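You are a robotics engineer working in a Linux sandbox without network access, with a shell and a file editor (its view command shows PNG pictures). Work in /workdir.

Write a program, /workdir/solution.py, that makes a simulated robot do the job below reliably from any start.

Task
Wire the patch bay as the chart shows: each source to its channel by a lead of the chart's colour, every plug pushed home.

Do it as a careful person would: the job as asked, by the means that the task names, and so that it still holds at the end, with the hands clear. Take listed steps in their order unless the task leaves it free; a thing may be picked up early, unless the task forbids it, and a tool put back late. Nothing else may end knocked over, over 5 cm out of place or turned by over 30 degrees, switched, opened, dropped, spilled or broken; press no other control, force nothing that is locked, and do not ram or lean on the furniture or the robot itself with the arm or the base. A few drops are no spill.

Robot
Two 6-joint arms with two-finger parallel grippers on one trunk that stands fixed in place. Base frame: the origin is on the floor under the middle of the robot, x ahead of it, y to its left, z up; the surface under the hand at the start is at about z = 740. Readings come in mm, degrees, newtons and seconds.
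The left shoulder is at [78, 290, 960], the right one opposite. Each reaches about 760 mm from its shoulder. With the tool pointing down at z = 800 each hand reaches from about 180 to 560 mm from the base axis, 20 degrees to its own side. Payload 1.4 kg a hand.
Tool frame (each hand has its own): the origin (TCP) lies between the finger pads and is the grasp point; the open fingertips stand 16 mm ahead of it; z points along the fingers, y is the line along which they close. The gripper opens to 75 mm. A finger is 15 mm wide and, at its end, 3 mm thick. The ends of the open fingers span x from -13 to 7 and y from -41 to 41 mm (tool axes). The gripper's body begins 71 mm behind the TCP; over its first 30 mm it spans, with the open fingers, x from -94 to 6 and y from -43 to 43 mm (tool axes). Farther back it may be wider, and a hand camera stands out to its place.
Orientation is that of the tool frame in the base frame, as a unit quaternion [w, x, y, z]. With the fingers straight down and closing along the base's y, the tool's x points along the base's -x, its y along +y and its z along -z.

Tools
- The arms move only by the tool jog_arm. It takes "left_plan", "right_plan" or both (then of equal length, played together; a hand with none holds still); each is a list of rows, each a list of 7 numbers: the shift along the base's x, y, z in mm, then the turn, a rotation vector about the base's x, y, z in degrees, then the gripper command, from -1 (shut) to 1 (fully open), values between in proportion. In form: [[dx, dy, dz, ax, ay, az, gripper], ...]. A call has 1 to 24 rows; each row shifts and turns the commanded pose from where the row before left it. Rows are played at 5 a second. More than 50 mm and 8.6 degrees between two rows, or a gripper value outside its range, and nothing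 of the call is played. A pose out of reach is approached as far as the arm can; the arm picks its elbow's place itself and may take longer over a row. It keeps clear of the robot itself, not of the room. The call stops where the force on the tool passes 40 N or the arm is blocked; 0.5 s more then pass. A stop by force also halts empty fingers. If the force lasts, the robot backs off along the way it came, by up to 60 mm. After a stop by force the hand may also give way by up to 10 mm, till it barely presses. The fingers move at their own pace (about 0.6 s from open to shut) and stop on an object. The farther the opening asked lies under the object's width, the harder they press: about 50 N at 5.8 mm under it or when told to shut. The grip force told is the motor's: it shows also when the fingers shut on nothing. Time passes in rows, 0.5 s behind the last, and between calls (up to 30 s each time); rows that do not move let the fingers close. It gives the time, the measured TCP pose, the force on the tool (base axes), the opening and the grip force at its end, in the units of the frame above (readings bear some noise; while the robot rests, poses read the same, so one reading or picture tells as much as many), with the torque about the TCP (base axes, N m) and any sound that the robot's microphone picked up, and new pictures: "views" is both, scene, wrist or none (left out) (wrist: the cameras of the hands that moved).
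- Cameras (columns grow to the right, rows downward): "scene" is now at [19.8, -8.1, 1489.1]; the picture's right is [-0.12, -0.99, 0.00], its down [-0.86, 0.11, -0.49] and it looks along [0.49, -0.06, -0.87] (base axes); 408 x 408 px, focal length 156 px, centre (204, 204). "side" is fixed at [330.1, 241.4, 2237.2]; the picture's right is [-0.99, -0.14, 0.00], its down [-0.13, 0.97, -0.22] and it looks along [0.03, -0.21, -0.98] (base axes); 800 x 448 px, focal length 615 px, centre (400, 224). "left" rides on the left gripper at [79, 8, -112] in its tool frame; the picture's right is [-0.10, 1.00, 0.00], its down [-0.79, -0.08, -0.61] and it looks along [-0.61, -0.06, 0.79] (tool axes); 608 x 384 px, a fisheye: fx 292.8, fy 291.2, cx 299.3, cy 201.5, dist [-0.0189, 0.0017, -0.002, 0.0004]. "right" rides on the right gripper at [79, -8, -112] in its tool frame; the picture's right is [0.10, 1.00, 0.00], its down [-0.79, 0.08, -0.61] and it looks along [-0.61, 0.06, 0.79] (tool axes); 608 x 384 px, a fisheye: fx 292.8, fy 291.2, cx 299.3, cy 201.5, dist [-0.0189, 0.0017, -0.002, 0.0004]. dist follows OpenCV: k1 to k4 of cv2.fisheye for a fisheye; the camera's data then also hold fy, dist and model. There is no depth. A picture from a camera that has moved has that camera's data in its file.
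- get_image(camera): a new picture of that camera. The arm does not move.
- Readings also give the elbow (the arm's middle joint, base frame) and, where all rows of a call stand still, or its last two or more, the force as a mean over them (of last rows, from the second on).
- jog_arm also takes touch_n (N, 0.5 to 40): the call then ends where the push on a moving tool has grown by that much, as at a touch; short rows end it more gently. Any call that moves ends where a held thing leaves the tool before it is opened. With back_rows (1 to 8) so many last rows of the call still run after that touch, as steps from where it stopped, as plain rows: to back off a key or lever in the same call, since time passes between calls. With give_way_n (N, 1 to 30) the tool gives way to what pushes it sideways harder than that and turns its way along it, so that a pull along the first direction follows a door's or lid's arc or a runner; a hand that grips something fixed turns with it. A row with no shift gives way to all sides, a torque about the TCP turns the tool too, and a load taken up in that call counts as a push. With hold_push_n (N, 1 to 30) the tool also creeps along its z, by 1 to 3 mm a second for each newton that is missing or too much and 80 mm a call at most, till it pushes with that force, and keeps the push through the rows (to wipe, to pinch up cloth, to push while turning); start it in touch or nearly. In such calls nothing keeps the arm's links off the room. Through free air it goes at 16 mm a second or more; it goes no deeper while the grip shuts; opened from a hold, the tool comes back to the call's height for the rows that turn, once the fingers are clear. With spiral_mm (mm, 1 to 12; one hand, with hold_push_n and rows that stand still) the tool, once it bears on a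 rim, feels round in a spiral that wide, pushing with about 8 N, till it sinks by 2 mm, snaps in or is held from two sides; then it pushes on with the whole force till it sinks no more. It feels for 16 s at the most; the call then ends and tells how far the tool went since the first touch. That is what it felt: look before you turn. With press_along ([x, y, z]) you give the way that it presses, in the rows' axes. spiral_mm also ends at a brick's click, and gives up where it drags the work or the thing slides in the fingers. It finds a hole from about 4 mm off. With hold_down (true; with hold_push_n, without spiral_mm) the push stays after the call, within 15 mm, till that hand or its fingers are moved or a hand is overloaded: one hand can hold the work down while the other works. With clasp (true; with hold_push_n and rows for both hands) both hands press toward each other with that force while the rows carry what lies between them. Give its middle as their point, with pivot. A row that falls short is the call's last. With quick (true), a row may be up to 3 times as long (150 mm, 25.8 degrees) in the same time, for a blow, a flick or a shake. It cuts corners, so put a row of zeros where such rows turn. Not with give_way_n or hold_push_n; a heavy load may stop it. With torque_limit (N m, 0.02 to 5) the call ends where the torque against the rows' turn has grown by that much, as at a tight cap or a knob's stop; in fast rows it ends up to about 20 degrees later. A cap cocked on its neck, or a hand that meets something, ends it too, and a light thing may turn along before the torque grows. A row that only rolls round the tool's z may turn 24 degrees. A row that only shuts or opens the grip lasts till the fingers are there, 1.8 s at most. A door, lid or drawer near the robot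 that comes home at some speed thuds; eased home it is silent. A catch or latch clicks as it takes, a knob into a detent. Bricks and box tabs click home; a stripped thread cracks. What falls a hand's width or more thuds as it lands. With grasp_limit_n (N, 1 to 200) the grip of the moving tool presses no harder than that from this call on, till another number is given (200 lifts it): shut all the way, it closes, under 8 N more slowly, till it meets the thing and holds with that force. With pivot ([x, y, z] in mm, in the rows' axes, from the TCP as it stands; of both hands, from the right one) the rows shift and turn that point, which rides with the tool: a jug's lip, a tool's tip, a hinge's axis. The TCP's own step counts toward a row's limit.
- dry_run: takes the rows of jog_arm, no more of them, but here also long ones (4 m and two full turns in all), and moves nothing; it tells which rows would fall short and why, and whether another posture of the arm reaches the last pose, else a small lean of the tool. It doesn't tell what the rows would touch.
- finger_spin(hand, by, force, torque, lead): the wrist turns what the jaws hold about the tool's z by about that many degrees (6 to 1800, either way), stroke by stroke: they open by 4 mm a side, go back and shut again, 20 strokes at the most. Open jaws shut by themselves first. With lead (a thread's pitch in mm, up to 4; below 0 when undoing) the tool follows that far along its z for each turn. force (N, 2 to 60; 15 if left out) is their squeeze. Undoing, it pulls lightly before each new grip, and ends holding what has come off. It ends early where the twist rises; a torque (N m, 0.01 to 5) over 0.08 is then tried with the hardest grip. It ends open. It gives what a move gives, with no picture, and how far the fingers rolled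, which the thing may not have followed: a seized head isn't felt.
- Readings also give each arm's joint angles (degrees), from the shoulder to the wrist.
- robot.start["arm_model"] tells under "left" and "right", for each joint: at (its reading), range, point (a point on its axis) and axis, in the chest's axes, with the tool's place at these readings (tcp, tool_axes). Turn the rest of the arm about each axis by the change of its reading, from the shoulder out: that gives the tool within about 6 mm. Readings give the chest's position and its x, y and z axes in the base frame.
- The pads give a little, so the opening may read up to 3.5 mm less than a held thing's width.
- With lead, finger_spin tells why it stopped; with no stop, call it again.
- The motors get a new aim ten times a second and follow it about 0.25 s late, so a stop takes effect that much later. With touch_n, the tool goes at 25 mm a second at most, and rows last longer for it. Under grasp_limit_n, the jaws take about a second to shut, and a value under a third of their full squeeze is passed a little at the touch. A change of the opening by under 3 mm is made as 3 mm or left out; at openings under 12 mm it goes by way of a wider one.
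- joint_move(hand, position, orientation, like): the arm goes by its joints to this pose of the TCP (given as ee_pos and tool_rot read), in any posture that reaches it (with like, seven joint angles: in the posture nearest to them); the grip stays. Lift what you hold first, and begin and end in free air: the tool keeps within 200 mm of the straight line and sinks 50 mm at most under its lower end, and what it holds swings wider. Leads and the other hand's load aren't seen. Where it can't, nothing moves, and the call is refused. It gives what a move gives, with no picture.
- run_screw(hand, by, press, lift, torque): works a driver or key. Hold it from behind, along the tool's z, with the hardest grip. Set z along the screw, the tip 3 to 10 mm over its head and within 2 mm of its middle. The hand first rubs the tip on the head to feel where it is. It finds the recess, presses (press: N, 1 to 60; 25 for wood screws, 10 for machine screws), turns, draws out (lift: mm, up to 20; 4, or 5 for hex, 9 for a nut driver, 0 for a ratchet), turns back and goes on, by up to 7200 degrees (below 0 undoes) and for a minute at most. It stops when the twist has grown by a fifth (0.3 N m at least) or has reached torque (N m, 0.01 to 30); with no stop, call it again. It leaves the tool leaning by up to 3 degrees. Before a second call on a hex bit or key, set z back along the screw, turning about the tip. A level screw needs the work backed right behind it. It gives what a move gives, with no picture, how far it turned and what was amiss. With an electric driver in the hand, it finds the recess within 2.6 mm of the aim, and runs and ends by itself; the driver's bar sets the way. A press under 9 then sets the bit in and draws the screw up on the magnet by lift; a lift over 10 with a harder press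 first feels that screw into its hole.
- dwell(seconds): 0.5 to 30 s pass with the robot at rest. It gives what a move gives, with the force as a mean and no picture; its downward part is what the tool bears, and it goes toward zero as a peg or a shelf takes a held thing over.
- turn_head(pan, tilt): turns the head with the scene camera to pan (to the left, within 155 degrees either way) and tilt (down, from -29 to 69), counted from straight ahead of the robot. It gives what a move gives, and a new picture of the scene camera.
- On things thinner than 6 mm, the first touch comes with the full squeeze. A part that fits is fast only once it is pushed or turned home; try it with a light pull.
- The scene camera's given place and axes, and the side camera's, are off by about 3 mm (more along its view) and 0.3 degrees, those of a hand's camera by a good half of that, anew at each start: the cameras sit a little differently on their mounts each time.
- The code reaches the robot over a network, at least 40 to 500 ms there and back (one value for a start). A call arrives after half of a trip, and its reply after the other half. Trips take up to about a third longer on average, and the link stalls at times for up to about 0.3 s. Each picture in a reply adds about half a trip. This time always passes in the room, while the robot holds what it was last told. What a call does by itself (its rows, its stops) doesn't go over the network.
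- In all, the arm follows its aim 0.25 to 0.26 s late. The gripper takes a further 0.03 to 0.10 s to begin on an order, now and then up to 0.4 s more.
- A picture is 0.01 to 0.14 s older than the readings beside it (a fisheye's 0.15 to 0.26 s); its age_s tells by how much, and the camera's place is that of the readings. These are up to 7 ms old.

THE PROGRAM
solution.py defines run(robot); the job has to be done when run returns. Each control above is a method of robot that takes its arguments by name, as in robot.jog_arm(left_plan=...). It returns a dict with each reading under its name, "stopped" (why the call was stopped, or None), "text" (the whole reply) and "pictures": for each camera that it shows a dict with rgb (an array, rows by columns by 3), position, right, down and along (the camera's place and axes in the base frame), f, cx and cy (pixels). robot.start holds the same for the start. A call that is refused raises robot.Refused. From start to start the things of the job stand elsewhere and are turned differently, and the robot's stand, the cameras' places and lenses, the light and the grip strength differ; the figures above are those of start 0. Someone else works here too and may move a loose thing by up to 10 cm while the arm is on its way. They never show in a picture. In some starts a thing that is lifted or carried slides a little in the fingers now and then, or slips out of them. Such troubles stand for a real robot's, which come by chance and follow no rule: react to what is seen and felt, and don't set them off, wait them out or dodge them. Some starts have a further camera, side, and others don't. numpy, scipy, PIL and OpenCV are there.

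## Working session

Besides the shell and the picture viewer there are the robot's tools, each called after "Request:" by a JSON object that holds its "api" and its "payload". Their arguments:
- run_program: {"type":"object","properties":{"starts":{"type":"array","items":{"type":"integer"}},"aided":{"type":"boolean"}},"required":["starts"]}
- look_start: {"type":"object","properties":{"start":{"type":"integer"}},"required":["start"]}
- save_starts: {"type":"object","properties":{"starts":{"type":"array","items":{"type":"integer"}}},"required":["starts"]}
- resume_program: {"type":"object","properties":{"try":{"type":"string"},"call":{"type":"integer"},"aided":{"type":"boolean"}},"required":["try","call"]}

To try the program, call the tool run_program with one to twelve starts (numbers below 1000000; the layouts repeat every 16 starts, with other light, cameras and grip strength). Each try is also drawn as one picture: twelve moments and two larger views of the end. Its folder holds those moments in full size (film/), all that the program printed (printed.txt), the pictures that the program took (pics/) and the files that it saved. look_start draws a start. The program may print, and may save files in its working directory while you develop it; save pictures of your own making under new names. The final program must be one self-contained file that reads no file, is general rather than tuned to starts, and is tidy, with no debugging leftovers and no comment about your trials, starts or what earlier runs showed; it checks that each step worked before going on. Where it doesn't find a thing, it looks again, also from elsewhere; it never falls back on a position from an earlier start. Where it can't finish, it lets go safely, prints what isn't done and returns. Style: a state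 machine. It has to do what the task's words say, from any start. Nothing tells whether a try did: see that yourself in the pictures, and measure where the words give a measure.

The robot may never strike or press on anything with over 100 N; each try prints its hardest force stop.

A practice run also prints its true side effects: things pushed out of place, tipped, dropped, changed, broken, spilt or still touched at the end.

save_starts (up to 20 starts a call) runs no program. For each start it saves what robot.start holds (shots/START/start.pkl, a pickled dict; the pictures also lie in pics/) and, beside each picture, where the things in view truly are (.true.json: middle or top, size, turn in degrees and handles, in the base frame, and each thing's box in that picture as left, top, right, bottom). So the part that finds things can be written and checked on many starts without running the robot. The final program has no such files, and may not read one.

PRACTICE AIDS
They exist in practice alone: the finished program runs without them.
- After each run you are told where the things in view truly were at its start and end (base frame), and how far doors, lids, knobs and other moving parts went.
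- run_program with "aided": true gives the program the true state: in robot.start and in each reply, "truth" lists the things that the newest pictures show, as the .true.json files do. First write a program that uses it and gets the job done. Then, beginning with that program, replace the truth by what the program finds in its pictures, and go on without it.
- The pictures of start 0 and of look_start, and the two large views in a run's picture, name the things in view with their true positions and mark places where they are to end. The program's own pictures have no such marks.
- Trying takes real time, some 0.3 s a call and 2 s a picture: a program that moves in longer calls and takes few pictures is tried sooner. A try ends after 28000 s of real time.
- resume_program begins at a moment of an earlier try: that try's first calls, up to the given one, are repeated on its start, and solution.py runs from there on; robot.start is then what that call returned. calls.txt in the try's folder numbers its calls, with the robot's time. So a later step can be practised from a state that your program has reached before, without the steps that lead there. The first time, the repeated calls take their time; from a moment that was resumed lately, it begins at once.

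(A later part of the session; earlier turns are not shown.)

```bash
cd /workdir && cat src/g_grip.py src/h_cell.py src/c_plug.py
```

```text
# ---------------------------------------------------------------------------
# Grips, and the room that a hand needs
# ---------------------------------------------------------------------------

PLUGGING_TILT = 42.0                # the hand leans back over the cord, so that it can push
FINGER_ENDS = np.array([(x, y, 16.0) for x in (-13, 7) for y in (-10, 10)])
HAND = np.array(
    [(x, side * half, z) for side in (-1, 0, 1) for z, half, front, back in (
        (16, 17, -13, 7), (-15, 26, -42, 7), (-48, 38, -73, 7), (-71, 45, -94, 6), (-110, 52, -94, 6), (-200, 52, -94, 0))
     for x in np.linspace(front, back, 4)]
    + [(x, y, z) for x in (40, 75, 103) for y in (-32, 0, 32) for z in (-135, -95)], float)


class Grip:
    """How the hand stands to a plug that lies on the table; with a swing, the plug turns as the fingers shut."""

    def __init__(self, tilt, roll, swing):
        self.tilt, self.roll, self.swing = tilt, roll, swing
        self.askew = abs(wrap(2 * swing) / 2)
        self.opening = 14 + 14 / np.cos(np.radians(self.askew)) + 20 * np.tan(np.radians(self.askew))
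        self.cost = (roll / 11) ** 2 + (self.askew / 26) ** 2
        axes = attitude(swing, tilt, roll)
        depth = ((FINGER_ENDS @ axes.T)[:, 2].min() + PLUG_RADIUS) / np.cos(np.radians(roll))
        ahead = np.array([9, 3, 7]) @ np.cos(np.radians([90 - tilt, tilt, swing]))
        self.tool = Frame(-turn([0, 0, swing]) @ turn([roll, 0, 0]) @ [ahead, 0, depth], axes)

    def on(self, plug):
        return Frame(plug.centre, turn([0, 0, plug.yaw])) @ self.tool

    def held(self, colour):
        """Where the plug will sit in the tool's frame."""
        return Plug(colour, np.zeros(3), heading(self.swing + 180 * (abs(self.swing) > 90))).moved(self.tool.inverse)


SWINGS = range(-50, 51, 10)
PLUGGING_GRIPS = sorted((Grip(PLUGGING_TILT, roll, swing) for roll in range(-14, 15, 7) for swing in SWINGS),
                        key=lambda grip: grip.cost)
PLAIN_GRIPS = sorted((Grip(tilt, roll, wrap(swing + flip)) for tilt in (20, 5, 35, 48) for flip in (0, 180)
                      for roll in range(-28, 29, 7) for swing in SWINGS), key=lambda grip: grip.cost)
USUAL_HOLD = PLUGGING_GRIPS[0].held("red")


def pose_for(held, goal, roll=0.0):
    """The tool pose that brings a held plug to a goal, with the hand leaning right by a roll about the plug."""
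    def axes(axis, side):
        side = unit(side - axis * (side @ axis))
        return np.column_stack([axis, side, np.cross(axis, side)])

    rotation = max((axes(goal.axis, sense * np.cross(UP, goal.axis)) @ axes(held.axis, np.array([0.0, 1, 0])).T
                    for sense in (1, -1)), key=lambda rotation: -rotation[2, 2])
    rotation = turn(roll * goal.axis) @ rotation
    return Frame(goal.centre - rotation @ held.centre, rotation)


def bite(held):
    """How far the fingers' ends reach past a held plug's axis."""
    return ((FINGER_ENDS - held.centre) @ unit(UP - held.axis * held.axis[2])).max()


def hanging_tip(held, axes):
    """Where, from the TCP, the tip of a held lead's other plug hangs."""
    radius, leaving = 55.0, -axes @ held.axis
    rise = np.arcsin(leaving[2])
    drop = CORD_LENGTH + radius * (np.cos(rise) - np.pi / 2 - rise) + BOOT_LENGTH + 2 * PLUG_HALF + PIN_LENGTH
    return axes @ held.boot + radius * (1 + leaving[2]) * unit(leaving * [1, 1, 0]) - drop * UP


def cord_between(first, second):
    """Points along a cord that joins two plugs in one bow."""
    t = np.linspace(0, 1, 28)[:, None]
    for handle in range(210, 0, -10):
        inner = [(plug.boot - handle * plug.axis) * [1, 1, 0] + TABLE_Z * UP for plug in (first, second)]
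        curve = (1 - t) ** 3 * first.boot + 3 * t * (1 - t) * ((1 - t) * inner[0] + t * inner[1]) + t ** 3 * second.boot
        if np.linalg.norm(np.diff(curve, axis=0), axis=1).sum() < CORD_LENGTH:
            break
    return curve


def box_clearance(points, boxes):
    """How far points keep from boxes (pairs of corners); below zero inside."""
    beyond = np.maximum(boxes[:, 0] - points[..., None, :], points[..., None, :] - boxes[:, 1])
    return np.where(beyond.max(-1) > 0, np.linalg.norm(np.maximum(beyond, 0), axis=-1), beyond.max(-1)).min(-1)


def finger_clearance(plug, grip, points):
    """How far points on the table keep from the place where the open fingers come down."""
    local = (points - plug.centre) @ turn([0, 0, plug.yaw + grip.swing])
    half = grip.opening / 2 + 4
    return box_clearance(local, np.array([[[-18, -half, -50], [12, half, 50]]])).min(initial=99.0)


# ---------------------------------------------------------------------------
# The work place: both arms, and what they have seen of it
# ---------------------------------------------------------------------------

class Cell:
    """Moves the arms about without hitting anything and keeps track of the bay."""

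    SAFE_Z = TABLE_Z + 165.0
    # Camera places in the bay's frame, where along the front each looks, and the hand's roll.
    BAY_VIEWS = {
        "right": (((-200, -130, 165), -110, 0), ((-230, -270, 220), -40, 12), ((-250, 40, 300), -70, -12),
                  ((-200, 90, 165), 100, 0)),
        "left": (((-230, 320, 220), 80, -12), ((-230, 370, 180), 60, 8), ((-250, 210, 300), 130, 12),
                 ((-200, 150, 165), 110, 0))}

    def __init__(self, robot):
        self.left, self.right = Arm(robot, "left"), Arm(robot, "right")
        self.left.fellow, self.right.fellow = self.arms = (self.right, self.left)
        self.panel = Panel()
        self.bay = Frame([480.0, -100.0, TABLE_Z], np.eye(3))
        self.aside = set()
        self.leads = []             # what lies on the table
        self.filled = {}            # the colour of the plug in each jack that has one

    def obstacles(self, jacks=()):
        """Boxes, in the bay's frame, round the bay, the chart, the plugs in their jacks and those to come."""
        boxes = [((0, -BAY_LENGTH / 2, -20), (BAY_DEPTH, BAY_LENGTH / 2, BAY_HEIGHT)),
                 ((125, -218, -20), (380, 240, 170)), ((180, -218, -20), (380, 240, 345))]
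        return np.array(boxes + [((-62, y - 8, -20), (0, y + 8, z + 8)) for _, y, z in JACKS[[*self.filled, *jacks]]], float)

    def hand_clearance(self, pose, jacks=()):
        """How far a hand in a pose keeps from the obstacles."""
        return box_clearance((self.bay.inverse @ pose)(HAND), self.obstacles(jacks)).min()

    def travel(self, arm, pose, height=SAFE_Z, alone=True, **options):
        """Go to a pose over the top of things, and round the front of the chart."""
        if alone:
            self.step_aside(arm.fellow)
        self.aside.discard(arm.hand)

        def exit_from(end):
            x, y, z = end.origin
            limit = self.bay([-40, 0, 0])[0]
            return [Frame([stop, y, max(z, height)], end.axes) for stop in ([x, limit] if x > limit else [x])]

        near = np.linalg.norm((pose.origin - arm.pose.origin)[:2]) < 60
        stops = exit_from(arm.pose)[:1] + exit_from(pose)[:1] if near else exit_from(arm.pose) + exit_from(pose)[::-1]
        arm.move(*stops, pose, **options)
        arm.trim(0.0, 3.5)

    @staticmethod
    def rest_pose(arm):
        return Frame([300, arm.side * 480, 1010], attitude(arm.side * 15, 15))

    def step_aside(self, arm):
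        if arm.hand not in self.aside:
            self.travel(arm, self.rest_pose(arm), alone=False, rest=0)
            self.aside.add(arm.hand)

    @staticmethod
    def gaze(camera, target, roll=0.0):
        """A tool pose that puts the camera at a place and shows the target just clear of the fingertips."""
        ray = np.asarray(target, float) - camera
        axes = attitude(yaw_of(ray), np.degrees(np.arctan2(np.hypot(*ray[:2]), -ray[2])) - 17.0, roll)
        return Frame(camera - axes @ CAMERA, axes)

    def look_from(self, arm, pose):
        """A picture from a pose, with the fingers shut; None if the pose is out of reach."""
        if arm.solve(pose) is None:
            return None
        self.travel(arm, pose, look=True, opening=1.0)
        return arm.view

    def find_bay(self):
        """Look for the bay's front from several places until both its ends show."""
        for arm, y, z in ((self.right, -130, 980), (self.right, -250, 1020), (self.left, 60, 1000), (self.right, -60, 900)):
            view = self.look_from(arm, self.gaze(np.array([215.0, y, z]), [480, y, TABLE_Z + 40]))
            if view is None:
                continue
            guesses = self.panel.search(view, Frame([480, y, TABLE_Z], np.eye(3)), range(-120, 121, 15),
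                                        range(-20, 21, 5), (-5, -2.5, 0, 2.5, 5), (42, 240))
            bay, agreeing = self.panel.best_fit(view, guesses[:6])
            columns = np.round([patch[1] / JACK_PITCH - 0.5 for patch in self.panel.patches])[agreeing]
            if len(agreeing) >= 12 and columns.min() <= 0 and columns.max() >= COLUMNS - 1:
                self.bay = upright(bay)
                return
        raise Setback("the patch bay wasn't found")

    def calibrate(self):
        """Look at the bay from many poses, to learn its front and the arms' true joint angles."""
        sightings, views = [], []
        for arm in self.arms:
            for camera, along, roll in self.BAY_VIEWS[arm.hand]:
                view = self.look_from(arm, self.gaze(self.bay(camera), self.bay([0, along, 50]), roll))
                if view is None:
                    continue
                guesses = self.panel.search(view, self.bay, range(-30, 31, 15), (-6, -3, 0, 3, 6), (-4, -2, 0, 2, 4), (42, 60))
                bay, agreeing = self.panel.best_fit(view, guesses[:4])
                if len(agreeing) >= 8:
                    sightings.append((arm, arm.joints - arm.offsets, arm.pose.inverse @ bay))
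                    views.append((view, bay))
        if min(sum(sighting[0] is arm for sighting in sightings) for arm in self.arms) < 2:
            raise Setback("the bay's front showed in too few pictures")
        self.bay, misses = calibrate(self.arms, sightings, self.bay)
        if np.median(misses) > 8 or np.sum(misses > 20) > 1:
            raise Setback("the pictures of the bay disagree")
        self.panel.learn([pair for pair, miss in zip(views, misses) if miss < 20])
        return misses

    def chart_views(self):
        for arm, camera in ((self.right, (-170, -20, 400)), (self.right, (-130, -110, 370)), (self.left, (-150, 190, 400))):
            view = self.look_from(arm, self.gaze(self.bay(camera), self.bay([200, 0, 260])))
            if view is not None:
                yield view

    def survey(self, point, arm=None, yaw=0.0, height=310.0):
        """Look at the table round a point, as steeply from above as an arm allows, and note what lies there."""
        arms = sorted(self.arms, key=lambda other: (other is not arm, -other.side * point[1]))
        for tilts, arm, share in itertools.product(((-10, -5, 0, 5), (10, 15, 20, 25, 30)), arms, (0.0, 0.5, 1.0)):
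            for tilt in tilts:
                facing = yaw + share * (arm.radial(point) - yaw)
                camera = point * [1, 1, 0] + (TABLE_Z + height) * UP - height * np.tan(np.radians(tilt + 16)) * heading(facing)
                axes = attitude(facing, tilt)
                pose = Frame(camera - axes @ CAMERA, axes)
                if self.hand_clearance(pose) > 30 and self.look_from(arm, pose) is not None:
                    self.note(arm.view)
                    return

    def note(self, view):
        """Bring the list of leads up to date with a picture."""
        def missing(plug):
            around = plug.centre + 35 * np.array([heading(yaw) for yaw in range(0, 360, 45)])
            return table_shows(view, self.bay, around, 48.0).all() and not any(lead.has(plug) for lead in seen)

        seen = [lead for lead in find_leads(view, self.bay) if lead.slant < 52]
        self.leads = [lead for lead in self.leads if lead.jack is not None or not any(map(missing, lead.plugs))]
        for lead in seen:
            same = [old for old in self.leads if old not in seen and any(map(old.has, lead.plugs))]
            if not any(old.jack is not None or len(old.plugs) > len(lead.plugs) or old.slant + 12 < lead.slant > 40
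                       for old in same):
                self.leads = [old for old in self.leads if old not in same] + [lead]

    def half_plugged(self, jack, plug):
        """The lead that runs from a jack to a plug on the table."""
        return Lead(plug.colour, [plug], cord_between(plug, jack_plug(self.bay, jack, plug.colour)), jack)

    def loop(self, wire):
        """The lead of a finished wire."""
        return Lead(wire.colour, [], cord_between(*(jack_plug(self.bay, jack, wire.colour) for jack in wire.jacks)))


# ---------------------------------------------------------------------------
# Plugs: outline fit
# ---------------------------------------------------------------------------

def outline(eye, centre, axis, ends, radii, count):
    """Closed outline, as seen from eye, of cones given by arrays of centres and axes.

    Gives the points and, for each, how far round it lies from the side facing the eye.
    """
    offset = eye - centre
    level = np.sum(offset * axis, -1, keepdims=True)
    across = offset - level * axis
    distance = np.maximum(np.linalg.norm(across, axis=-1, keepdims=True), max(radii) + 0.5)
    near = unit(across)
    side = np.cross(axis, near)
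    limb = np.arccos(np.mean(radii) / distance)
    arc = np.linspace(1, -1, count + 2)[1:-1]
    run = np.linspace(0, 1, count)
    rear = np.where(level < ends[0], np.pi - arc * (np.pi - limb), arc * limb)
    front = np.where(level > ends[1], np.pi + arc * (np.pi - limb), -arc * limb)
    angle = np.concatenate([rear, -limb + 0 * run, front, limb + 0 * run], -1)
    share = np.concatenate([0 * run, run, 0 * run + 1, run[::-1]])
    station = ends[0] + share * (ends[1] - ends[0])
    radius = radii[0] + share * (radii[1] - radii[0])
    spokes = np.cos(angle)[..., None] * near[..., None, :] + np.sin(angle)[..., None] * side[..., None, :]
    return centre[..., None, :] + station[:, None] * axis[..., None, :] + radius[:, None] * spokes, angle


def outward(uv):
    """Outward normals of closed pixel outlines."""
    tangent = np.roll(uv, -1, -2) - np.roll(uv, 1, -2)
    normal = unit(np.stack([tangent[..., 1], -tangent[..., 0]], -1))
    sense = np.sum(normal * (uv - uv.mean(-2, keepdims=True)), (-1, -2), keepdims=True)
    return normal * np.sign(sense)


def plug_edges(view, centre, axis, count):
    """Pixels, normals (leading out of the colour) and weights of the outlines of body, black boot and cord's start."""
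    eye, half, end = view.camera.origin, PLUG_HALF - 0.5, -PLUG_HALF - BOOT_LENGTH
    behind = np.sum((eye - centre) * axis, -1, keepdims=True) < 0
    body, angle = outline(eye, centre, axis, (-half, half), (PLUG_RADIUS - 0.2,) * 2, count)
    boot, _ = outline(eye, centre, axis, (end, -PLUG_HALF), BOOT_RADII[::-1], count // 2)
    cord, _ = outline(eye, centre, axis, (end - 3, end), (CORD_RADIUS,) * 2, count // 2)
    body, boot, cord = map(view.project, (body, boot, cord))
    weights = [1.0 * (np.cos(angle) > -0.7), behind * np.repeat([0.0, 0.6, 0.6, 0.6], count // 2),
               behind * np.repeat([0.0, 0.7, 2.0, 0.7], count // 2)]
    return (np.concatenate([body, boot, cord], -2), np.concatenate([outward(body), -outward(boot), outward(cord)], -2),
            np.concatenate(weights, -1))


def edge_strength(view, colour, uv, normal, reach):
    """How sharply the plug's colour ends at the pixels of an outline."""
    chroma = view.chroma(colour)
    return np.maximum(sample(chroma, uv - reach * normal) - sample(chroma, uv + reach * normal), 0) / 80


class Plug:
    """A plug's body centre and the direction of its pin."""

    def __init__(self, colour, centre, axis, quality=0.0):
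        self.colour, self.centre, self.axis, self.quality = colour, np.array(centre, float), unit(axis), quality

    @property
    def tip(self):
        return self.centre + (PLUG_HALF + PIN_LENGTH) * self.axis

    @property
    def boot(self):
        return self.centre - (PLUG_HALF + BOOT_LENGTH) * self.axis

    @property
    def yaw(self):
        return yaw_of(self.axis)

    def gap(self, other):
        return float(np.linalg.norm(self.centre - other.centre))

    def moved(self, frame):
        return Plug(self.colour, frame(self.centre), frame.axes @ self.axis, self.quality)


def fit_plug(view, guess, across, spread, search=None):
    """Fit a plug's outline to the picture.

    The five unknowns are shifts along the axis, along `across` and square to both (mm), and
    swings of the axis toward those two (degrees). `spread` is how far each may plausibly be
    from the guess; `search` gives, for each, the values to try first.
    """
    colour = guess.colour
    side = unit(across - np.dot(across, guess.axis) * guess.axis)
    frame = np.array([guess.axis, side, np.cross(guess.axis, side)])
    spread = np.array(spread, float)

    def pose(x):
        return guess.centre + x[..., :3] @ frame, unit(guess.axis + np.radians(x[..., 3:]) @ frame[1:])

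    def refine(x):
        count, quality = 14, 0.0
        for reach in (3.0, 2.0, 1.5, 1.5, 1.25):
            uv, normal, weight = plug_edges(view, *pose(x + np.vstack([np.zeros(5), 0.1 * np.eye(5)])), count)
            slope = (np.sum((uv[1:] - uv[0]) * normal[0], -1) / 0.1).T
            offsets = np.arange(-reach, reach + 0.01, 0.25)
            strength = edge_strength(view, colour, uv[0] + offsets[:, None, None] * normal[0], normal[0], 1.0)
            peak = strength.max(0)
            crest = np.maximum(strength - 0.75 * peak, 0) + 1e-9
            error = offsets @ crest / crest.sum(0)
            usable = weight[0] * view.shows(uv[0])
            trust = usable * np.minimum(peak / 0.2, 1) / (1 + (error / (0.5 * reach)) ** 2) / 0.5 ** 2
            hessian = slope.T @ (slope * trust[:, None]) + np.diag(spread ** -2)
            x = x + np.linalg.solve(hessian, slope.T @ (trust * error) - x / spread ** 2)
            quality = np.sum(usable * np.minimum(peak / 0.15, 1) * np.exp(-error ** 2)) / weight[0].sum()
        return quality - 0.005 * np.sum((x / spread) ** 2), quality, x

    starts = np.zeros((1, 5))
    if search is not None:
        trials = np.array(list(itertools.product(*search)), float)
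        uv, normal, weight = plug_edges(view, *pose(trials), 6)
        strength = np.sqrt(edge_strength(view, colour, uv, normal, 2.0))
        score = np.sum(weight * strength, -1) / weight.sum(-1) - 0.003 * np.sum((trials / spread) ** 2, -1)
        starts = trials[np.argsort(-score)[:3]]
    _, quality, best = max(map(refine, starts), key=lambda result: result[0])
    return Plug(colour, *pose(best), quality)
```

```bash
cd /workdir && cat src/i_fitter.py
```

```text
# ---------------------------------------------------------------------------
# Handling the leads
# ---------------------------------------------------------------------------

# How an arm stands to a jack: its roll about the plug, and the jacks that must be empty for that.
Stance = collections.namedtuple("Stance", "cost arm jack roll empty")


class Fitter(Cell):
    """Picks plugs up, carries and lays their leads, and pushes them into the jacks."""

    LANE = -125.0                   # bay x along which leads are carried and laid
    HOME_DEPTH = 28.0               # a pin that shows less deep than this isn't home
    SURE_DEPTH = 29.2               # and one that shows deeper than this is
    FORCES = (16.0, 21.0, 24.0, 24.0) + (28.0,) * 4
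    PULLS = (8.0, 12.0, 16.0, 20.0, 24.0, 28.0, 32.0)
    HOLD_FORCE = 28.0
    NUDGES = ((0, 0.5), (0, 2.2), (0, -1), (2.2, 0.5), (-2.2, 0.5), (0, -2.5))      # aims at a jack: leftward and up

    def __init__(self, robot):
        super().__init__(robot)
        self.seen_bay = self.bay    # as the working hand's last picture shows it
        self.holder = None          # the arm that is at the bay's top
        self.depths = {}            # how deep each plug was last seen in its jack

    # -- picking up and putting down

    @staticmethod
    def hover(pose):
        return pose.nudged(45 * UP + 10 * np.cross(pose.axes[:, 1], UP))

    @staticmethod
    def see_lying(arm, plug, raised, reach):
        """From over it, find a plug within reach of where it is thought to lie: on the table, or raised on cords."""
        guess = Plug(plug.colour, [*plug.centre[:2], TABLE_Z + PLUG_RADIUS + 2 * raised], heading(plug.yaw))
        shifts = np.arange(-reach, reach + 1, 1.5)
        found = fit_plug(arm.view, guess, np.cross(UP, guess.axis), (14, 14, 1.2 + 2 * raised, 14, 1.5 + 3 * raised),
                         (shifts[::2], shifts, (0,), (-14, -7, 0, 7, 14), (0,)))
        if found.quality < 0.55:
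            raise Setback(f"the {plug.colour} plug isn't where it was")
        return found

    @staticmethod
    def shut_at(arm, pose, grip):
        """Come down to a pose with the fingers' ends on the table, and shut them."""
        above = pose.nudged(15 * UP)
        for _ in range(2):
            arm.settle(above, -UP, run=10, rest=0)
            if np.linalg.norm((arm.pose.origin - above.origin)[:2]) < 4:
                break
        arm.move(pose.nudged(-2 * UP), speed=12, rest=0)
        arm.press(-2.0 * UP, arm.pose([7, 0, 16]), rows=2, rest=0)
        arm.grip(0.0, look=True)
        if grip.askew and arm.width > 13.2:
            arm.grip(arm.width + 8)
            arm.grip(0.0, look=True)
        if not 10.0 < arm.width < 14.5:
            arm.grip(grip.opening)
            raise Setback("the fingers didn't close on the plug alone")

    def pick(self, arm, plug, grip):
        """Take a plug from the table, anew if it sits too far forward or back in the fingers, and lift it a little."""
        pose, arm.gripped = grip.on(plug), grip.held(plug.colour)
        forward = pose.axes @ arm.gripped.axis
        pose = pose.nudged(2 * forward)
        for allowed in (5.5, 7.0, np.inf):
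            self.shut_at(arm, pose, grip)
            found = self.fit_held(arm)
            slid = (found.centre - arm.gripped.centre) @ arm.gripped.axis
            if found.quality < 0.5 or abs(slid) < allowed or arm.room(pose.nudged(slid * forward)) < arm.LAST_ROOM + 1:
                break
            arm.grip(grip.opening)
            arm.follow(pose.nudged(18 * UP), speed=15, rest=0)
            pose = pose.nudged(slid * forward)
        arm.held = arm.gripped
        arm.follow(self.hover(pose), speed=20, look=True)
        self.see_held(arm)

    @staticmethod
    def fit_held(arm):
        return fit_plug(arm.view.placed(arm.mount), arm.gripped, np.array([0.0, 1.0, 0.0]), (3, 3, 3, 0.7, 7),
                        ((-6, 0, 6, 12), np.arange(-4, 5), np.arange(-7, 8), (0,), np.arange(-15, 16, 3)))

    def see_held(self, arm):
        """Find the plug between the fingers in the newest picture."""
        found = self.fit_held(arm)
        if arm.width < 9 or found.quality < 0.38:
            raise Setback(f"the {found.colour} plug doesn't show between the fingers")
        arm.held = found

    def put_down(self, arm, spot):
        """Set the held plug on the table and let go."""
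        pose = pose_for(arm.held, spot)
        arm.move(pose.nudged(25 * UP), pose.nudged(-3 * UP), speed=15, rest=0)
        arm.held = None
        arm.play([arm.reading], rest=0)
        arm.grip(26.0)
        arm.follow(pose.nudged(45 * UP), speed=25, rest=0)

    # -- carrying

    @staticmethod
    def hanging(arm, held, point, height):
        """A pose in which the lead's other plug hangs with its tip at a height over a point, or None."""
        for tilt in (55, 42, 68, 30):
            axes = attitude(arm.radial(point), tilt)
            pose = Frame(point * [1, 1, 0] + (TABLE_Z + height) * UP - hanging_tip(held, axes), axes)
            if arm.room(pose) > 0:
                return pose
        return None

    def carry(self, arm, start, goal):
        """Lift the held lead clear of the table and take it round the bay to hang still over a point."""
        x, y, _ = self.bay.inverse(start)
        first = np.array([min(x, 20), y if x < -40 else np.sign(y) * max(abs(y), BAY_LENGTH / 2 + 80), 0])
        last = self.bay.inverse(goal)
        corners = [first]
        if abs(first[1] - last[1]) > 60:
            corners.append([min(self.LANE, first[0]), first[1], 0])
        corners = self.bay(corners + [last])
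        poses = [arm.pose.nudged(max(TABLE_Z + 130 - arm.pose.origin[2], 0) * UP)]
        for a, b in zip(corners, corners[1:]):
            for point in np.linspace(a, b, int(np.linalg.norm(b - a) / 70) + 2)[:-1]:
                poses += list(filter(None, (self.hanging(arm, arm.held, point, height) for height in (110, 80, 50, 20, -10))))[:1]
        end = self.hanging(arm, arm.held, goal, 25)
        if end is None:
            raise Setback(f"the {arm.hand} arm can't lift the lead there")
        arm.move(*poses, end, speed=30, rest=15)

    @staticmethod
    def lay(arm, landing, end, **options):
        """Lower a hanging lead so that its other plug tips over into the landing; then go on to a pose."""
        touching = arm.pose.nudged(-25 * UP)
        arm.move(touching, touching.nudged(-45 * landing.axis - 45 * UP), end, speed=18, **options)

    def bring(self, arm, end, **options):
        """Take a plug to a pose in a bow over what lies between, and clear of the plugs in their jacks."""
        x, y, z = self.bay.inverse((arm.pose.origin + end.origin) / 2)
        middle = self.bay([min(x, self.LANE + 10) if abs(y) < BAY_LENGTH / 2 + 50 else x, y, max(z, 110)])
        arm.move(Frame(middle, attitude(*(angles_of(arm.pose.axes) + angles_of(end.axes)) / 2)), end, speed=22, **options)

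    # -- plugging in

    def slant(self, stance):
        """The direction in which the hand stands off from the plug, as seen along the jack."""
        return self.bay.axes @ turn([stance.roll, 0, 0]) @ UP

    def at_jack(self, held, stance, depth, bay=None):
        """The pose in which a held plug's tip is so far in its jack."""
        return pose_for(held, jack_plug(bay or self.seen_bay, stance.jack, held.colour, depth), stance.roll)

    def over_jack(self, held, stance):
        """The pose from which the hand looks at the jack before it goes down to it."""
        offset = 60 * self.slant(stance)
        return self.at_jack(held, stance, -28, self.bay).nudged(offset + (135 - JACKS[stance.jack, 2] - offset[2]) * UP)

    def see_bay(self, arm, anew=False):
        """Find the bay in the newest picture: afresh, or close to where the last one showed it."""
        bay, count = self.panel.locate(arm.view, self.bay) if anew else self.panel.track(arm.view, self.seen_bay)
        if count < (9 if anew else 5):
            raise Setback("the bay's front doesn't show")
        self.seen_bay = bay
        if anew and count >= 14 and gap(upright(bay), self.bay)[0] > 20:
            self.bay = upright(bay)

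    def tip_place(self, arm, jack):
        """Where the held plug's tip is from the jack's mouth, in the bay's axes."""
        self.see_bay(arm)
        self.see_held(arm)
        return self.seen_bay.inverse(arm.pose(arm.held.tip)) - JACKS[jack]

    def enter(self, stance):
        """From over a jack, bring the pin into its mouth."""
        arm, jack = stance.arm, stance.jack
        self.see_bay(arm, anew=True)
        self.see_held(arm)
        lower = self.at_jack(arm.held, stance, -22)
        beside = lower.nudged(60 * self.slant(stance))
        arm.move(beside.nudged((arm.pose.origin[2] - beside.origin[2]) * UP), beside, lower, speed=20, look=True)
        self.see_bay(arm)
        for nudge in self.NUDGES:
            offset = np.array([0, *nudge])
            for _ in range(5):
                pose = self.at_jack(arm.held, stance, -5).nudged(self.seen_bay.axes @ offset)
                arm.settle(pose, self.seen_bay.axes[:, 0], look=True)
                miss = self.tip_place(arm, jack) - offset - [-5, 0, 0]
                askew = np.linalg.norm(np.cross(arm.pose.axes @ arm.held.axis, self.seen_bay.axes[:, 0]))
                if np.hypot(*miss[1:]) < 1.3 and abs(miss[0]) < 4 and askew < 0.04:
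                    break
            inward = self.seen_bay.axes[:, 0]
            arm.play([arm.aim + step * arm.way(inward) for step in np.linspace(0, 10 - miss[0], 5)[1:]], rest=0)
            arm.press(6.0 * inward, arm.pose(arm.held.tip), advance=7, look=True)
            depth, *aside = self.tip_place(arm, jack)
            if depth > 7.5 and np.hypot(*aside) < 2.5:
                self.depths[jack] = depth
                return
            arm.relax(rest=0)
        raise Setback(f"the plug didn't find {jack_name(jack)}")

    def hold_pose(self, arm, jack, beside, berth=0.0):
        """A pose in which a hand can press on the bay's top while the other pushes from the pose `beside`, or None.

        The robot keeps its arms' aims apart, so these must be clear of each other as well as the arms.
        """
        pusher, options = arm.fellow, []
        pushing = pusher.chain.solve(beside)
        give = pusher.give(pushing, 26 * self.bay.axes[:, 0])
        for y, yaw, tilt in itertools.product(np.linspace(-190, 190, 20), (-90, -65, -40), (10, 25, 40)):
            away = arm.side * (y - JACKS[jack, 1])
            if away > 0:
                options.append((abs(away - 110) / 100 + tilt / 60 + (yaw + 90) / 100, y, arm.side * yaw, tilt))
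        for _, y, yaw, tilt in sorted(options):
            axes = self.bay.axes @ attitude(yaw, tilt)
            pose = Frame(self.bay([BAY_DEPTH / 2, y, BAY_HEIGHT]) - axes @ [0, 0, 17], axes)
            if arm.room(pose) > 2 and arm.room(pose.nudged(45 * UP)) > 0:
                joints = arm.chain.solve(pose)
                pressing = joints + arm.give(joints, -self.HOLD_FORCE * UP)
                if arm.distance(joints, pushing) > 12 and all(
                        arm.distance(pressing, pushing + share * give) > berth for share in (1.0, 0.65, 0.3)):
                    return pose
        return None

    def hold_bay(self, stance, berth=0.0):
        """Press on the bay's top, so that it stays put while the other hand pushes; if it can be, with a wider berth."""
        arm, usual = stance.arm.fellow, self.at_jack(USUAL_HOLD, stance, 12, self.bay)
        poses = (self.hold_pose(arm, stance.jack, beside, room)
                 for room in (berth, berth / 2, 0.0) for beside in (stance.arm.pose, usual))
        pose = next(filter(None, poses), None)
        if pose is None:
            raise Setback("no hand can hold the bay")
        self.aside.discard(arm.hand)
        self.holder = arm
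        arm.move(pose.nudged(self.bay.axes @ [-30, arm.side * 110, 90]), pose.nudged(40 * UP), opening=1.0, rest=0)
        arm.move(pose.nudged(-5 * UP), speed=15, rest=0)
        arm.press(-self.HOLD_FORCE * UP, arm.pose([0, 0, 17]), advance=1)

    def let_go_bay(self):
        """Stop pushing and take the holding hand away; where the robot finds it too close, that hand leans aside first."""
        arm = self.holder
        for last_try in (False, False, False, True):
            try:
                arm.fellow.relax()
                break
            except Setback:
                if last_try:
                    raise
                arm.play([arm.aim + 20 * arm.way(arm.side * self.bay.axes[:, 1])], rest=0)
        arm.relax(rest=0)
        arm.move(arm.pose.nudged(40 * UP), self.rest_pose(arm), rest=0)
        self.holder = None
        self.aside.add(arm.hand)

    def seat(self, stance, berth):
        """Push the entered plug home, harder and harder, and once more when it seems to be there."""
        arm, jack, last = stance.arm, stance.jack, 0.0
        self.hold_bay(stance, berth)
        for force in self.FORCES:
            force = min(force, 22.0) if last > self.HOME_DEPTH + 2 else force
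            arm.press(force * self.seen_bay.axes[:, 0], arm.pose(arm.held.tip), advance=4, wiggle=2.5, look=True)
            self.depths[jack] = depth = self.tip_place(arm, jack)[0]
            if last > self.HOME_DEPTH and (depth < last + 1.5 or depth > PIN_LENGTH + 3):
                break
            last = depth
        self.let_go_bay()

    def pull(self, stance):
        """Draw the held plug out of its jack, pulling a little upward so that the hand stays off the table."""
        arm, inward = stance.arm, self.seen_bay.axes[:, 0]
        self.hold_bay(stance)
        start = arm.pose(arm.held.tip)
        for force in self.PULLS:
            arm.press(force * (0.45 * UP - inward), start - 15 * inward, wiggle=2.5)
            if (start - arm.pose(arm.held.tip)) @ inward > 20:
                return self.let_go_bay()
        raise Setback(f"the plug doesn't come out of {jack_name(stance.jack)}")

    def back_off(self, stance):
        """Take the held plug out of the jack's mouth and clear of the other plugs."""
        arm, back = stance.arm, -self.bay.axes[:, 0]
        way = np.clip(self.seen_bay.inverse(arm.pose(arm.held.tip))[0] + 18, 0, 45)
        arm.follow(arm.pose.nudged(way * back), arm.pose.nudged((way + 5) * back + 60 * self.slant(stance)), speed=15)

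    def release(self, stance):
        """Let go of a plug in its jack and draw back to look at it."""
        arm, back, slant = stance.arm, -self.seen_bay.axes[:, 0], self.slant(stance)
        arm.held = None
        arm.grip(21.0)
        arm.follow(*(arm.pose.nudged(way) for way in (14 * slant + 5 * back, 45 * slant + 20 * back,
                                                      50 * slant + 25 * (back + UP))), speed=20, look=True)

    def depth_seen(self, view, jack, colour):
        """How deep a picture shows a plug in its jack: zero if the jack is empty, None if it doesn't show."""
        bay = self.seen_bay
        if jack in self.panel.matches(view, bay, 2, 0.97)[2]:
            return 0.0
        found = fit_plug(view, jack_plug(bay, jack, colour), bay.axes[:, 1], (12, 0.7, 0.7, 1.5, 1.5),
                         (np.arange(-24, 3, 2), (0,), (0,), (0,), (0,)))
        return float(bay.inverse(found.tip)[0]) if found.quality > 0.55 else None

    def regrip(self, stance, colour, depth):
        """From over it, take hold again of a plug that is part of the way in its jack."""
        arm, held, slant = stance.arm, PLUGGING_GRIPS[0].held(colour), self.slant(stance)
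        pose = self.at_jack(held, stance, depth - 2)
        arm.move(pose.nudged(55 * slant), speed=20, rest=0, opening=24.0)
        arm.settle(pose.nudged(25 * slant), -slant, look=True)
        self.see_bay(arm)
        arm.settle(self.at_jack(held, stance, depth - 2), -slant, run=15)
        arm.grip(0.0, look=True)
        arm.gripped = arm.held = held
        self.tip_place(arm, stance.jack)
```

```bash
cd /workdir && cat src/j_plan.py
```

```text
# ---------------------------------------------------------------------------
# Planning
# ---------------------------------------------------------------------------

Hold = collections.namedtuple("Hold", "cost arm plug grip")     # without a grip, the lead has to be shifted first
Move = collections.namedtuple("Move", "cost lead stance hold landing")
NO_HOLD = Hold(np.inf, None, None, None)
NO_MOVE = Move(np.inf, None, None, None, None)


def cheapest(options, default=None):
    return min(options, key=lambda option: option[0], default=default)


def nearness(a, b, reach):
    """From 0, for sets of points that keep `reach` apart as seen from above, to 1 where they touch."""
    return 1 - cdist(a[:, :2], b[:, :2]).min(initial=reach) / reach


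def clash(new, old):
    """What it costs to lay one lead where another lies: plugs get buried, lie on cords or can be mixed up."""
    plugs, others = new.plug_points, old.plug_points
    if not old.plugs:
        return 16 * nearness(plugs, old.cord, 70) ** 2      # fingers that reach under a finished wire catch it
    return (12 * nearness(new.points, others, 36) + 8 * nearness(plugs, old.cord, 55) ** 2
            + 3 * nearness(new.cord, old.cord, 25) + 2 * (new.colour == old.colour) * nearness(plugs, others, 90))


class Planner(Fitter):
    """Chooses the next move.

    One lead is wired at a time: while its first plug goes in, the other is laid on a free part of
    the table, to be picked up next. A plug in a source's jack bars the straight way to the channel
    beneath, which the hand then reaches leaning to a side where the sources are still empty.
    """

    # Rolls of the hand, what they cost, and how many sources on that side they need empty at a channel.
    ROLLS = ((0, 0.0, 0), (22, 0.4, 1), (-22, 0.4, 1), (47, 1.2, 2), (-47, 1.2, 2))
    # Landings of the free plug: its x, its y from the first jack, its yaw, and how far its cord then draws it back.
    LANDINGS = ((-112, 200, 62, 56), (-124, 105, 60, -22))
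    SHIFT_COST = 7.0

    def __init__(self, robot):
        super().__init__(robot)
        self.chart = []
        self.dropped = set()        # wires that have been given up
        self.table = None           # the outline of where things have been seen to lie
        self.failed_holds = []
        self.failed_stances = collections.Counter()
        self.known_stances = {}

    def wires_with(self, plugs):
        """The wires that have so many of their plugs in."""
        return [wire for wire in self.chart
                if sum(jack in self.filled for jack in wire.jacks) == plugs and wire not in self.dropped]

    def wire_of(self, jack):
        return next(wire for wire in self.chart if jack in wire.jacks)

    @property
    def loops(self):
        return [self.loop(wire) for wire in self.wires_with(2)]

    def loose(self, colour):
        """The loose leads of a colour, the surest first."""
        leads = [lead for lead in self.leads if lead.colour == colour and lead.jack is None]
        return sorted((lead for lead in leads if len(lead.plugs) == 2 or lead.plugs[0].quality > 0.7 and len(lead.cord) > 8),
                      key=lambda lead: -sum(plug.quality for plug in lead.plugs))

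    def wanted(self, colour):
        return sum(wire.colour == colour for wire in self.wires_with(0))

    def note_table(self):
        corners = self.bay([(x, y, 0) for x in (-150, BAY_DEPTH) for y in (-BAY_LENGTH / 2, BAY_LENGTH / 2)])
        self.table = ConvexHull(np.vstack([corners] + [lead.points for lead in self.leads if len(lead.plugs) == 2])[:, :2])

    def brink(self, lead):
        """What it costs to lay a lead's plugs beyond where the table is known to be."""
        beyond = lead.plug_points[:, :2] @ self.table.equations[:, :2].T + self.table.equations[:, 2]
        return (max(beyond.max(), 0) / 20) ** 2

    # -- what the arms can do

    def try_stance(self, arm, jack, roll, cost, neighbours):
        """The stance with a roll at a jack, or None if the arm can't take it while the other holds the bay."""
        column, side, empty = jack % COLUMNS, int(np.sign(roll)), set()
        if jack >= COLUMNS:
            empty = {column + side * step for step in range(int(neighbours > 1), neighbours + 1)} & set(range(COLUMNS))
        stance = Stance(cost, arm, jack, roll, frozenset(empty))
        poses = [self.at_jack(USUAL_HOLD, stance, depth, self.bay) for depth in (-22, 30, 12)]
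        room = min(map(arm.room, poses + [self.over_jack(USUAL_HOLD, stance)]))
        if room < 1 or not self.hold_pose(arm.fellow, jack, poses[-1]):
            return None
        joints = arm.chain.solve(poses[-1])
        aim = joints + arm.give(joints, 24 * self.bay.axes[:, 0], poses[-1](USUAL_HOLD.tip))
        if np.any((aim < arm.chain.low + 3) | (aim > arm.chain.high - 3)):
            return None
        cost += 2 * max(1 - room / 10, 0)
        if neighbours > 1 and jack >= COLUMNS:
            cost += 0.8 * (side * (self.wire_of(column).jacks[1] - jack) > 0)       # the cord from above runs that way
        return stance._replace(cost=cost)

    def stances(self, jack, filled):
        """The stances at a jack that are open while some jacks are filled, best first."""
        key = (jack, self.bay)
        if key not in self.known_stances:
            tried = (self.try_stance(arm, jack, *roll) for arm in self.arms for roll in self.ROLLS)
            self.known_stances[key] = list(filter(None, tried))
        return sorted((stance._replace(cost=stance.cost + 1.5 * self.failed_stances[stance[1:]])
                       for stance in self.known_stances[key] if stance.empty.isdisjoint(filled)), key=lambda stance: stance.cost)

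    def surroundings(self, plug):
        """Points of the other plugs and the cords round a plug."""
        parts = [NOWHERE]
        for lead in self.leads + self.loops:
            parts.append(lead.cord[np.linalg.norm(lead.cord - plug.boot, axis=1) > 25] if plug in lead.plugs else lead.cord)
            parts += [np.linspace(other.boot, other.tip, 12) + side * np.cross(UP, other.axis)
                      for other in lead.plugs if other is not plug for side in (-5, 5)]
        points = np.vstack(parts)
        return points[np.linalg.norm((points - plug.centre)[:, :2], axis=1) < 70]

    def best_hold(self, arm, plug, grips, around=NOWHERE):
        """The best of some grips for a plug on the table."""
        best = NO_HOLD
        for grip in grips:
            if grip.cost >= best.cost:
                break
            pose = grip.on(plug)
            room = arm.room(pose)
            if room < 2 or arm.room(self.hover(pose)) < 0 or self.hand_clearance(pose) < 6:
                continue
            cost = grip.cost + max(1 - room / 10, 0) + 2 * np.clip(1 - finger_clearance(plug, grip, around) / 6, 0, 1.5)
            cost += sum(0.7 + 1.5 * (old.grip is grip) for old in self.failed_holds if old.arm is arm and old.plug.gap(plug) < 25)
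            best = cheapest([best, Hold(cost, arm, plug, grip)])
        return best

    def plugging_hold(self, arm, plug, around=NOWHERE):
        """The best way for an arm to take a plug so that it can be plugged in."""
        across = np.clip((100 - arm.side * plug.centre[1]) / 50, 0, 6)
        failed = sum(old.arm is arm and old.grip is None and old.plug.gap(plug) < 60 for old in self.failed_holds)
        shift = Hold(self.SHIFT_COST + across + 4 * failed, arm, plug, None)
        return cheapest([self.best_hold(arm, plug, PLUGGING_GRIPS, around), shift])

    def holds(self, lead):
        """The best holds on a loose lead for each arm and side of the landing; the cord's bend should face that side."""
        holds = collections.defaultdict(lambda: NO_HOLD if lead.plugs else Hold(self.SHIFT_COST, None, None, None))
        for (plug, other), arm in itertools.product(zip(lead.plugs, lead.plugs[::-1]), self.arms):
            hold, bend = self.plugging_hold(arm, plug, self.surroundings(plug)), np.cross(plug.axis, other.centre - plug.centre)[2]
            for side in (1, -1):
                cost = hold.cost + (side * bend <= 0) + 2 * (other is plug)
                holds[arm, side] = cheapest([holds[arm, side], hold._replace(cost=cost)])
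        return holds

    # -- the order of work

    def second_move(self, lead):
        """The move that brings the free plug of a lead in a jack to its own jack."""
        plug, jack = lead.plugs[0], sum(self.wire_of(lead.jack).jacks) - lead.jack
        holds = {arm: self.plugging_hold(arm, plug, self.surroundings(plug)) for arm in self.arms}
        return cheapest((Move(stance.cost + holds[stance.arm].cost, lead, stance, holds[stance.arm], None)
                         for stance in self.stances(jack, self.filled)), NO_MOVE)

    def first_move(self):
        """The move that begins the cheapest order of all the wires that are left."""
        stock = []
        for colour in COLOURS:
            known = self.loose(colour)
            known = known[:max(sum(len(lead.plugs) == 2 for lead in known), self.wanted(colour))]
            stock += known + [Lead(colour, []) for _ in range(self.wanted(colour) - len(known))]
        holds, loops = {lead: self.holds(lead) for lead in stock}, {wire: self.loop(wire) for wire in self.chart}

        @functools.cache
        def landing(jack, side, shape):
            """A landing, the arms that can make it, what it costs each arm to pick up, and how it clashes."""
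            (x, y, yaw, drawn), wire = shape, self.wire_of(jack)
            y = JACKS[jack, 1] + side * y
            x += np.interp(abs(y), (BAY_LENGTH / 2 - 30, BAY_LENGTH / 2 + 30), (0, 22))     # further from the table's edge
            plug = Plug(wire.colour, self.bay([x, y, PLUG_RADIUS]), self.bay.axes @ heading(side * yaw))
            lying = [Plug(plug.colour, plug.centre - (drawn + swing) * plug.axis, heading(plug.yaw + side * swing))
                     for swing in (-12, 4, 20)]
            half = self.half_plugged(jack, lying[1])
            picks = {arm: self.brink(half) + np.mean([self.plugging_hold(arm, each).cost for each in lying]) for arm in self.arms}
            clashes = {lead: max(clash(half, lead), clash(loops[wire], lead)) for lead in stock}
            clashes.update({other: clash(half, loops[other]) for other in self.chart})
            return plug, [arm for arm in self.arms if self.hanging(arm, USUAL_HOLD, plug.tip, 35)], picks, clashes

        stances = functools.cache(self.stances)

        @functools.cache
        def routes(wires):
            """The ways to do one of the wires that are left, whichever lead is used."""
            done = [wire for wire in self.chart if wire not in wires and wire not in self.dropped]
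            filled, found = frozenset(self.filled).union(*(wire.jacks for wire in done)), []
            for wire, order, side, shape in itertools.product(wires, (1, -1), (1, -1), self.LANDINGS):
                first, second = wire.jacks[::order]
                plug, able, picks, clashes = landing(first, side, shape)
                cost = min((stance.cost + picks[stance.arm] for stance in stances(second, filled | {first})), default=np.inf)
                best = {stance.arm: stance for stance in stances(first, filled)[::-1] if stance.arm in able}
                if best and cost < np.inf:
                    found.append((cost + sum(clashes[other] for other in done), wire, side, plug, clashes, best.values()))
            return found

        @functools.cache
        def plan(wires, leads):
            best = NO_MOVE if wires else NO_MOVE._replace(cost=0.0)
            for cost, wire, side, plug, clashes, options in routes(wires):
                cost += sum(map(clashes.get, leads))
                for lead in leads:
                    if lead.colour == wire.colour:
                        rest = cost - clashes[lead] + plan(wires - {wire}, leads - {lead}).cost
                        for stance in options:
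                            hold = holds[lead][stance.arm, side]
                            if rest + stance.cost + hold.cost < best.cost:
                                best = Move(rest + stance.cost + hold.cost, lead, stance, hold, plug)
            return best

        return plan(frozenset(self.wires_with(0)), frozenset(stock))

    # -- shifting a lead to where it can be taken

    def spots(self, lead, taken, taker):
        """Ways to lay a lead, best first, in which an arm can pick up the plug by which it was taken.

        Its other end stays where it is if the cord allows that; if not, a loose lead is laid along the lane.
        """
        others, spots = [other for other in self.leads + self.loops if other is not lead], []
        ends = [plug for plug in lead.plugs if plug is not taken]
        end = jack_plug(self.bay, lead.jack, lead.colour) if lead.jack is not None else (ends or [None])[0]
        places = [(x, y) for x in (-135, -115, -95) for y in range(-420, 421, 30)]
        places += [(x, side * y) for x in range(-60, 141, 40) for y in range(270, 421, 30) for side in (1, -1)]
        for (x, y), yaw in itertools.product(places, range(-120, 121, 20)):
            plug = Plug(lead.colour, self.bay([x, y, PLUG_RADIUS]), self.bay.axes @ heading(yaw))
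            alone = Lead(lead.colour, [plug])
            if (end is not None and np.linalg.norm(plug.boot - 60 * plug.axis - end.boot + 60 * end.axis) < 140
                    and not nearness(alone.points, Lead(lead.colour, [end]).points, 28)):
                laid, cost = Lead(lead.colour, [plug], cord_between(plug, end), lead.jack), 0.0
            elif lead.jack is None and abs(yaw) >= 40 and x <= -100:
                back = -np.sign(yaw)
                last = Plug(lead.colour, self.bay([self.LANE + 10, y + back * 290, PLUG_RADIUS]), back * self.bay.axes[:, 1])
                laid, cost = Lead(lead.colour, [plug, last], cord_between(plug, last)), 2.0
            else:
                continue
            pose = PLUGGING_GRIPS[0].on(plug)
            room = min(taker.room(pose), taker.room(self.hover(pose)))
            if room > 3 and self.hand_clearance(pose) > 12:
                cost += sum(clash(alone, other) + (0.5 if other.plugs else 0.04) * clash(laid, other) for other in others)
                spots.append((cost + self.brink(laid) + 2 * max(1 - room / 15, 0) + plug.gap(taken) / 400, laid))
        return sorted(spots, key=lambda spot: spot[0])

    def best_spot(self, arm, held, spots):
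        """The first of the spots that an arm can serve with a plug held so."""
        for cost, laid in spots:
            pose = pose_for(held, laid.plugs[0])
            if (min(arm.room(pose), arm.room(pose.nudged(45 * UP))) > 3 and self.hand_clearance(pose) > 12
                    and all(self.hanging(arm, held, last.tip, 35) for last in laid.plugs[1:])):
                return cost, laid
        return np.inf, None

    def hold_for_shift(self, move):
        """The best way to take a lead so that it can be laid down again within better reach."""
        holds = []
        for plug in move.lead.plugs:
            spots = self.spots(move.lead, plug, move.stance.arm)
            for arm, flipped in itertools.product(self.arms, (False, True)):
                grips = [grip for grip in PLAIN_GRIPS if (abs(grip.swing) > 90) == flipped]
                hold = self.best_hold(arm, plug, grips, self.surroundings(plug))
                if hold.grip:
                    holds.append(hold._replace(cost=hold.cost + self.best_spot(arm, hold.grip.held(plug.colour), spots)[0]))
        return cheapest(holds, NO_HOLD)
```

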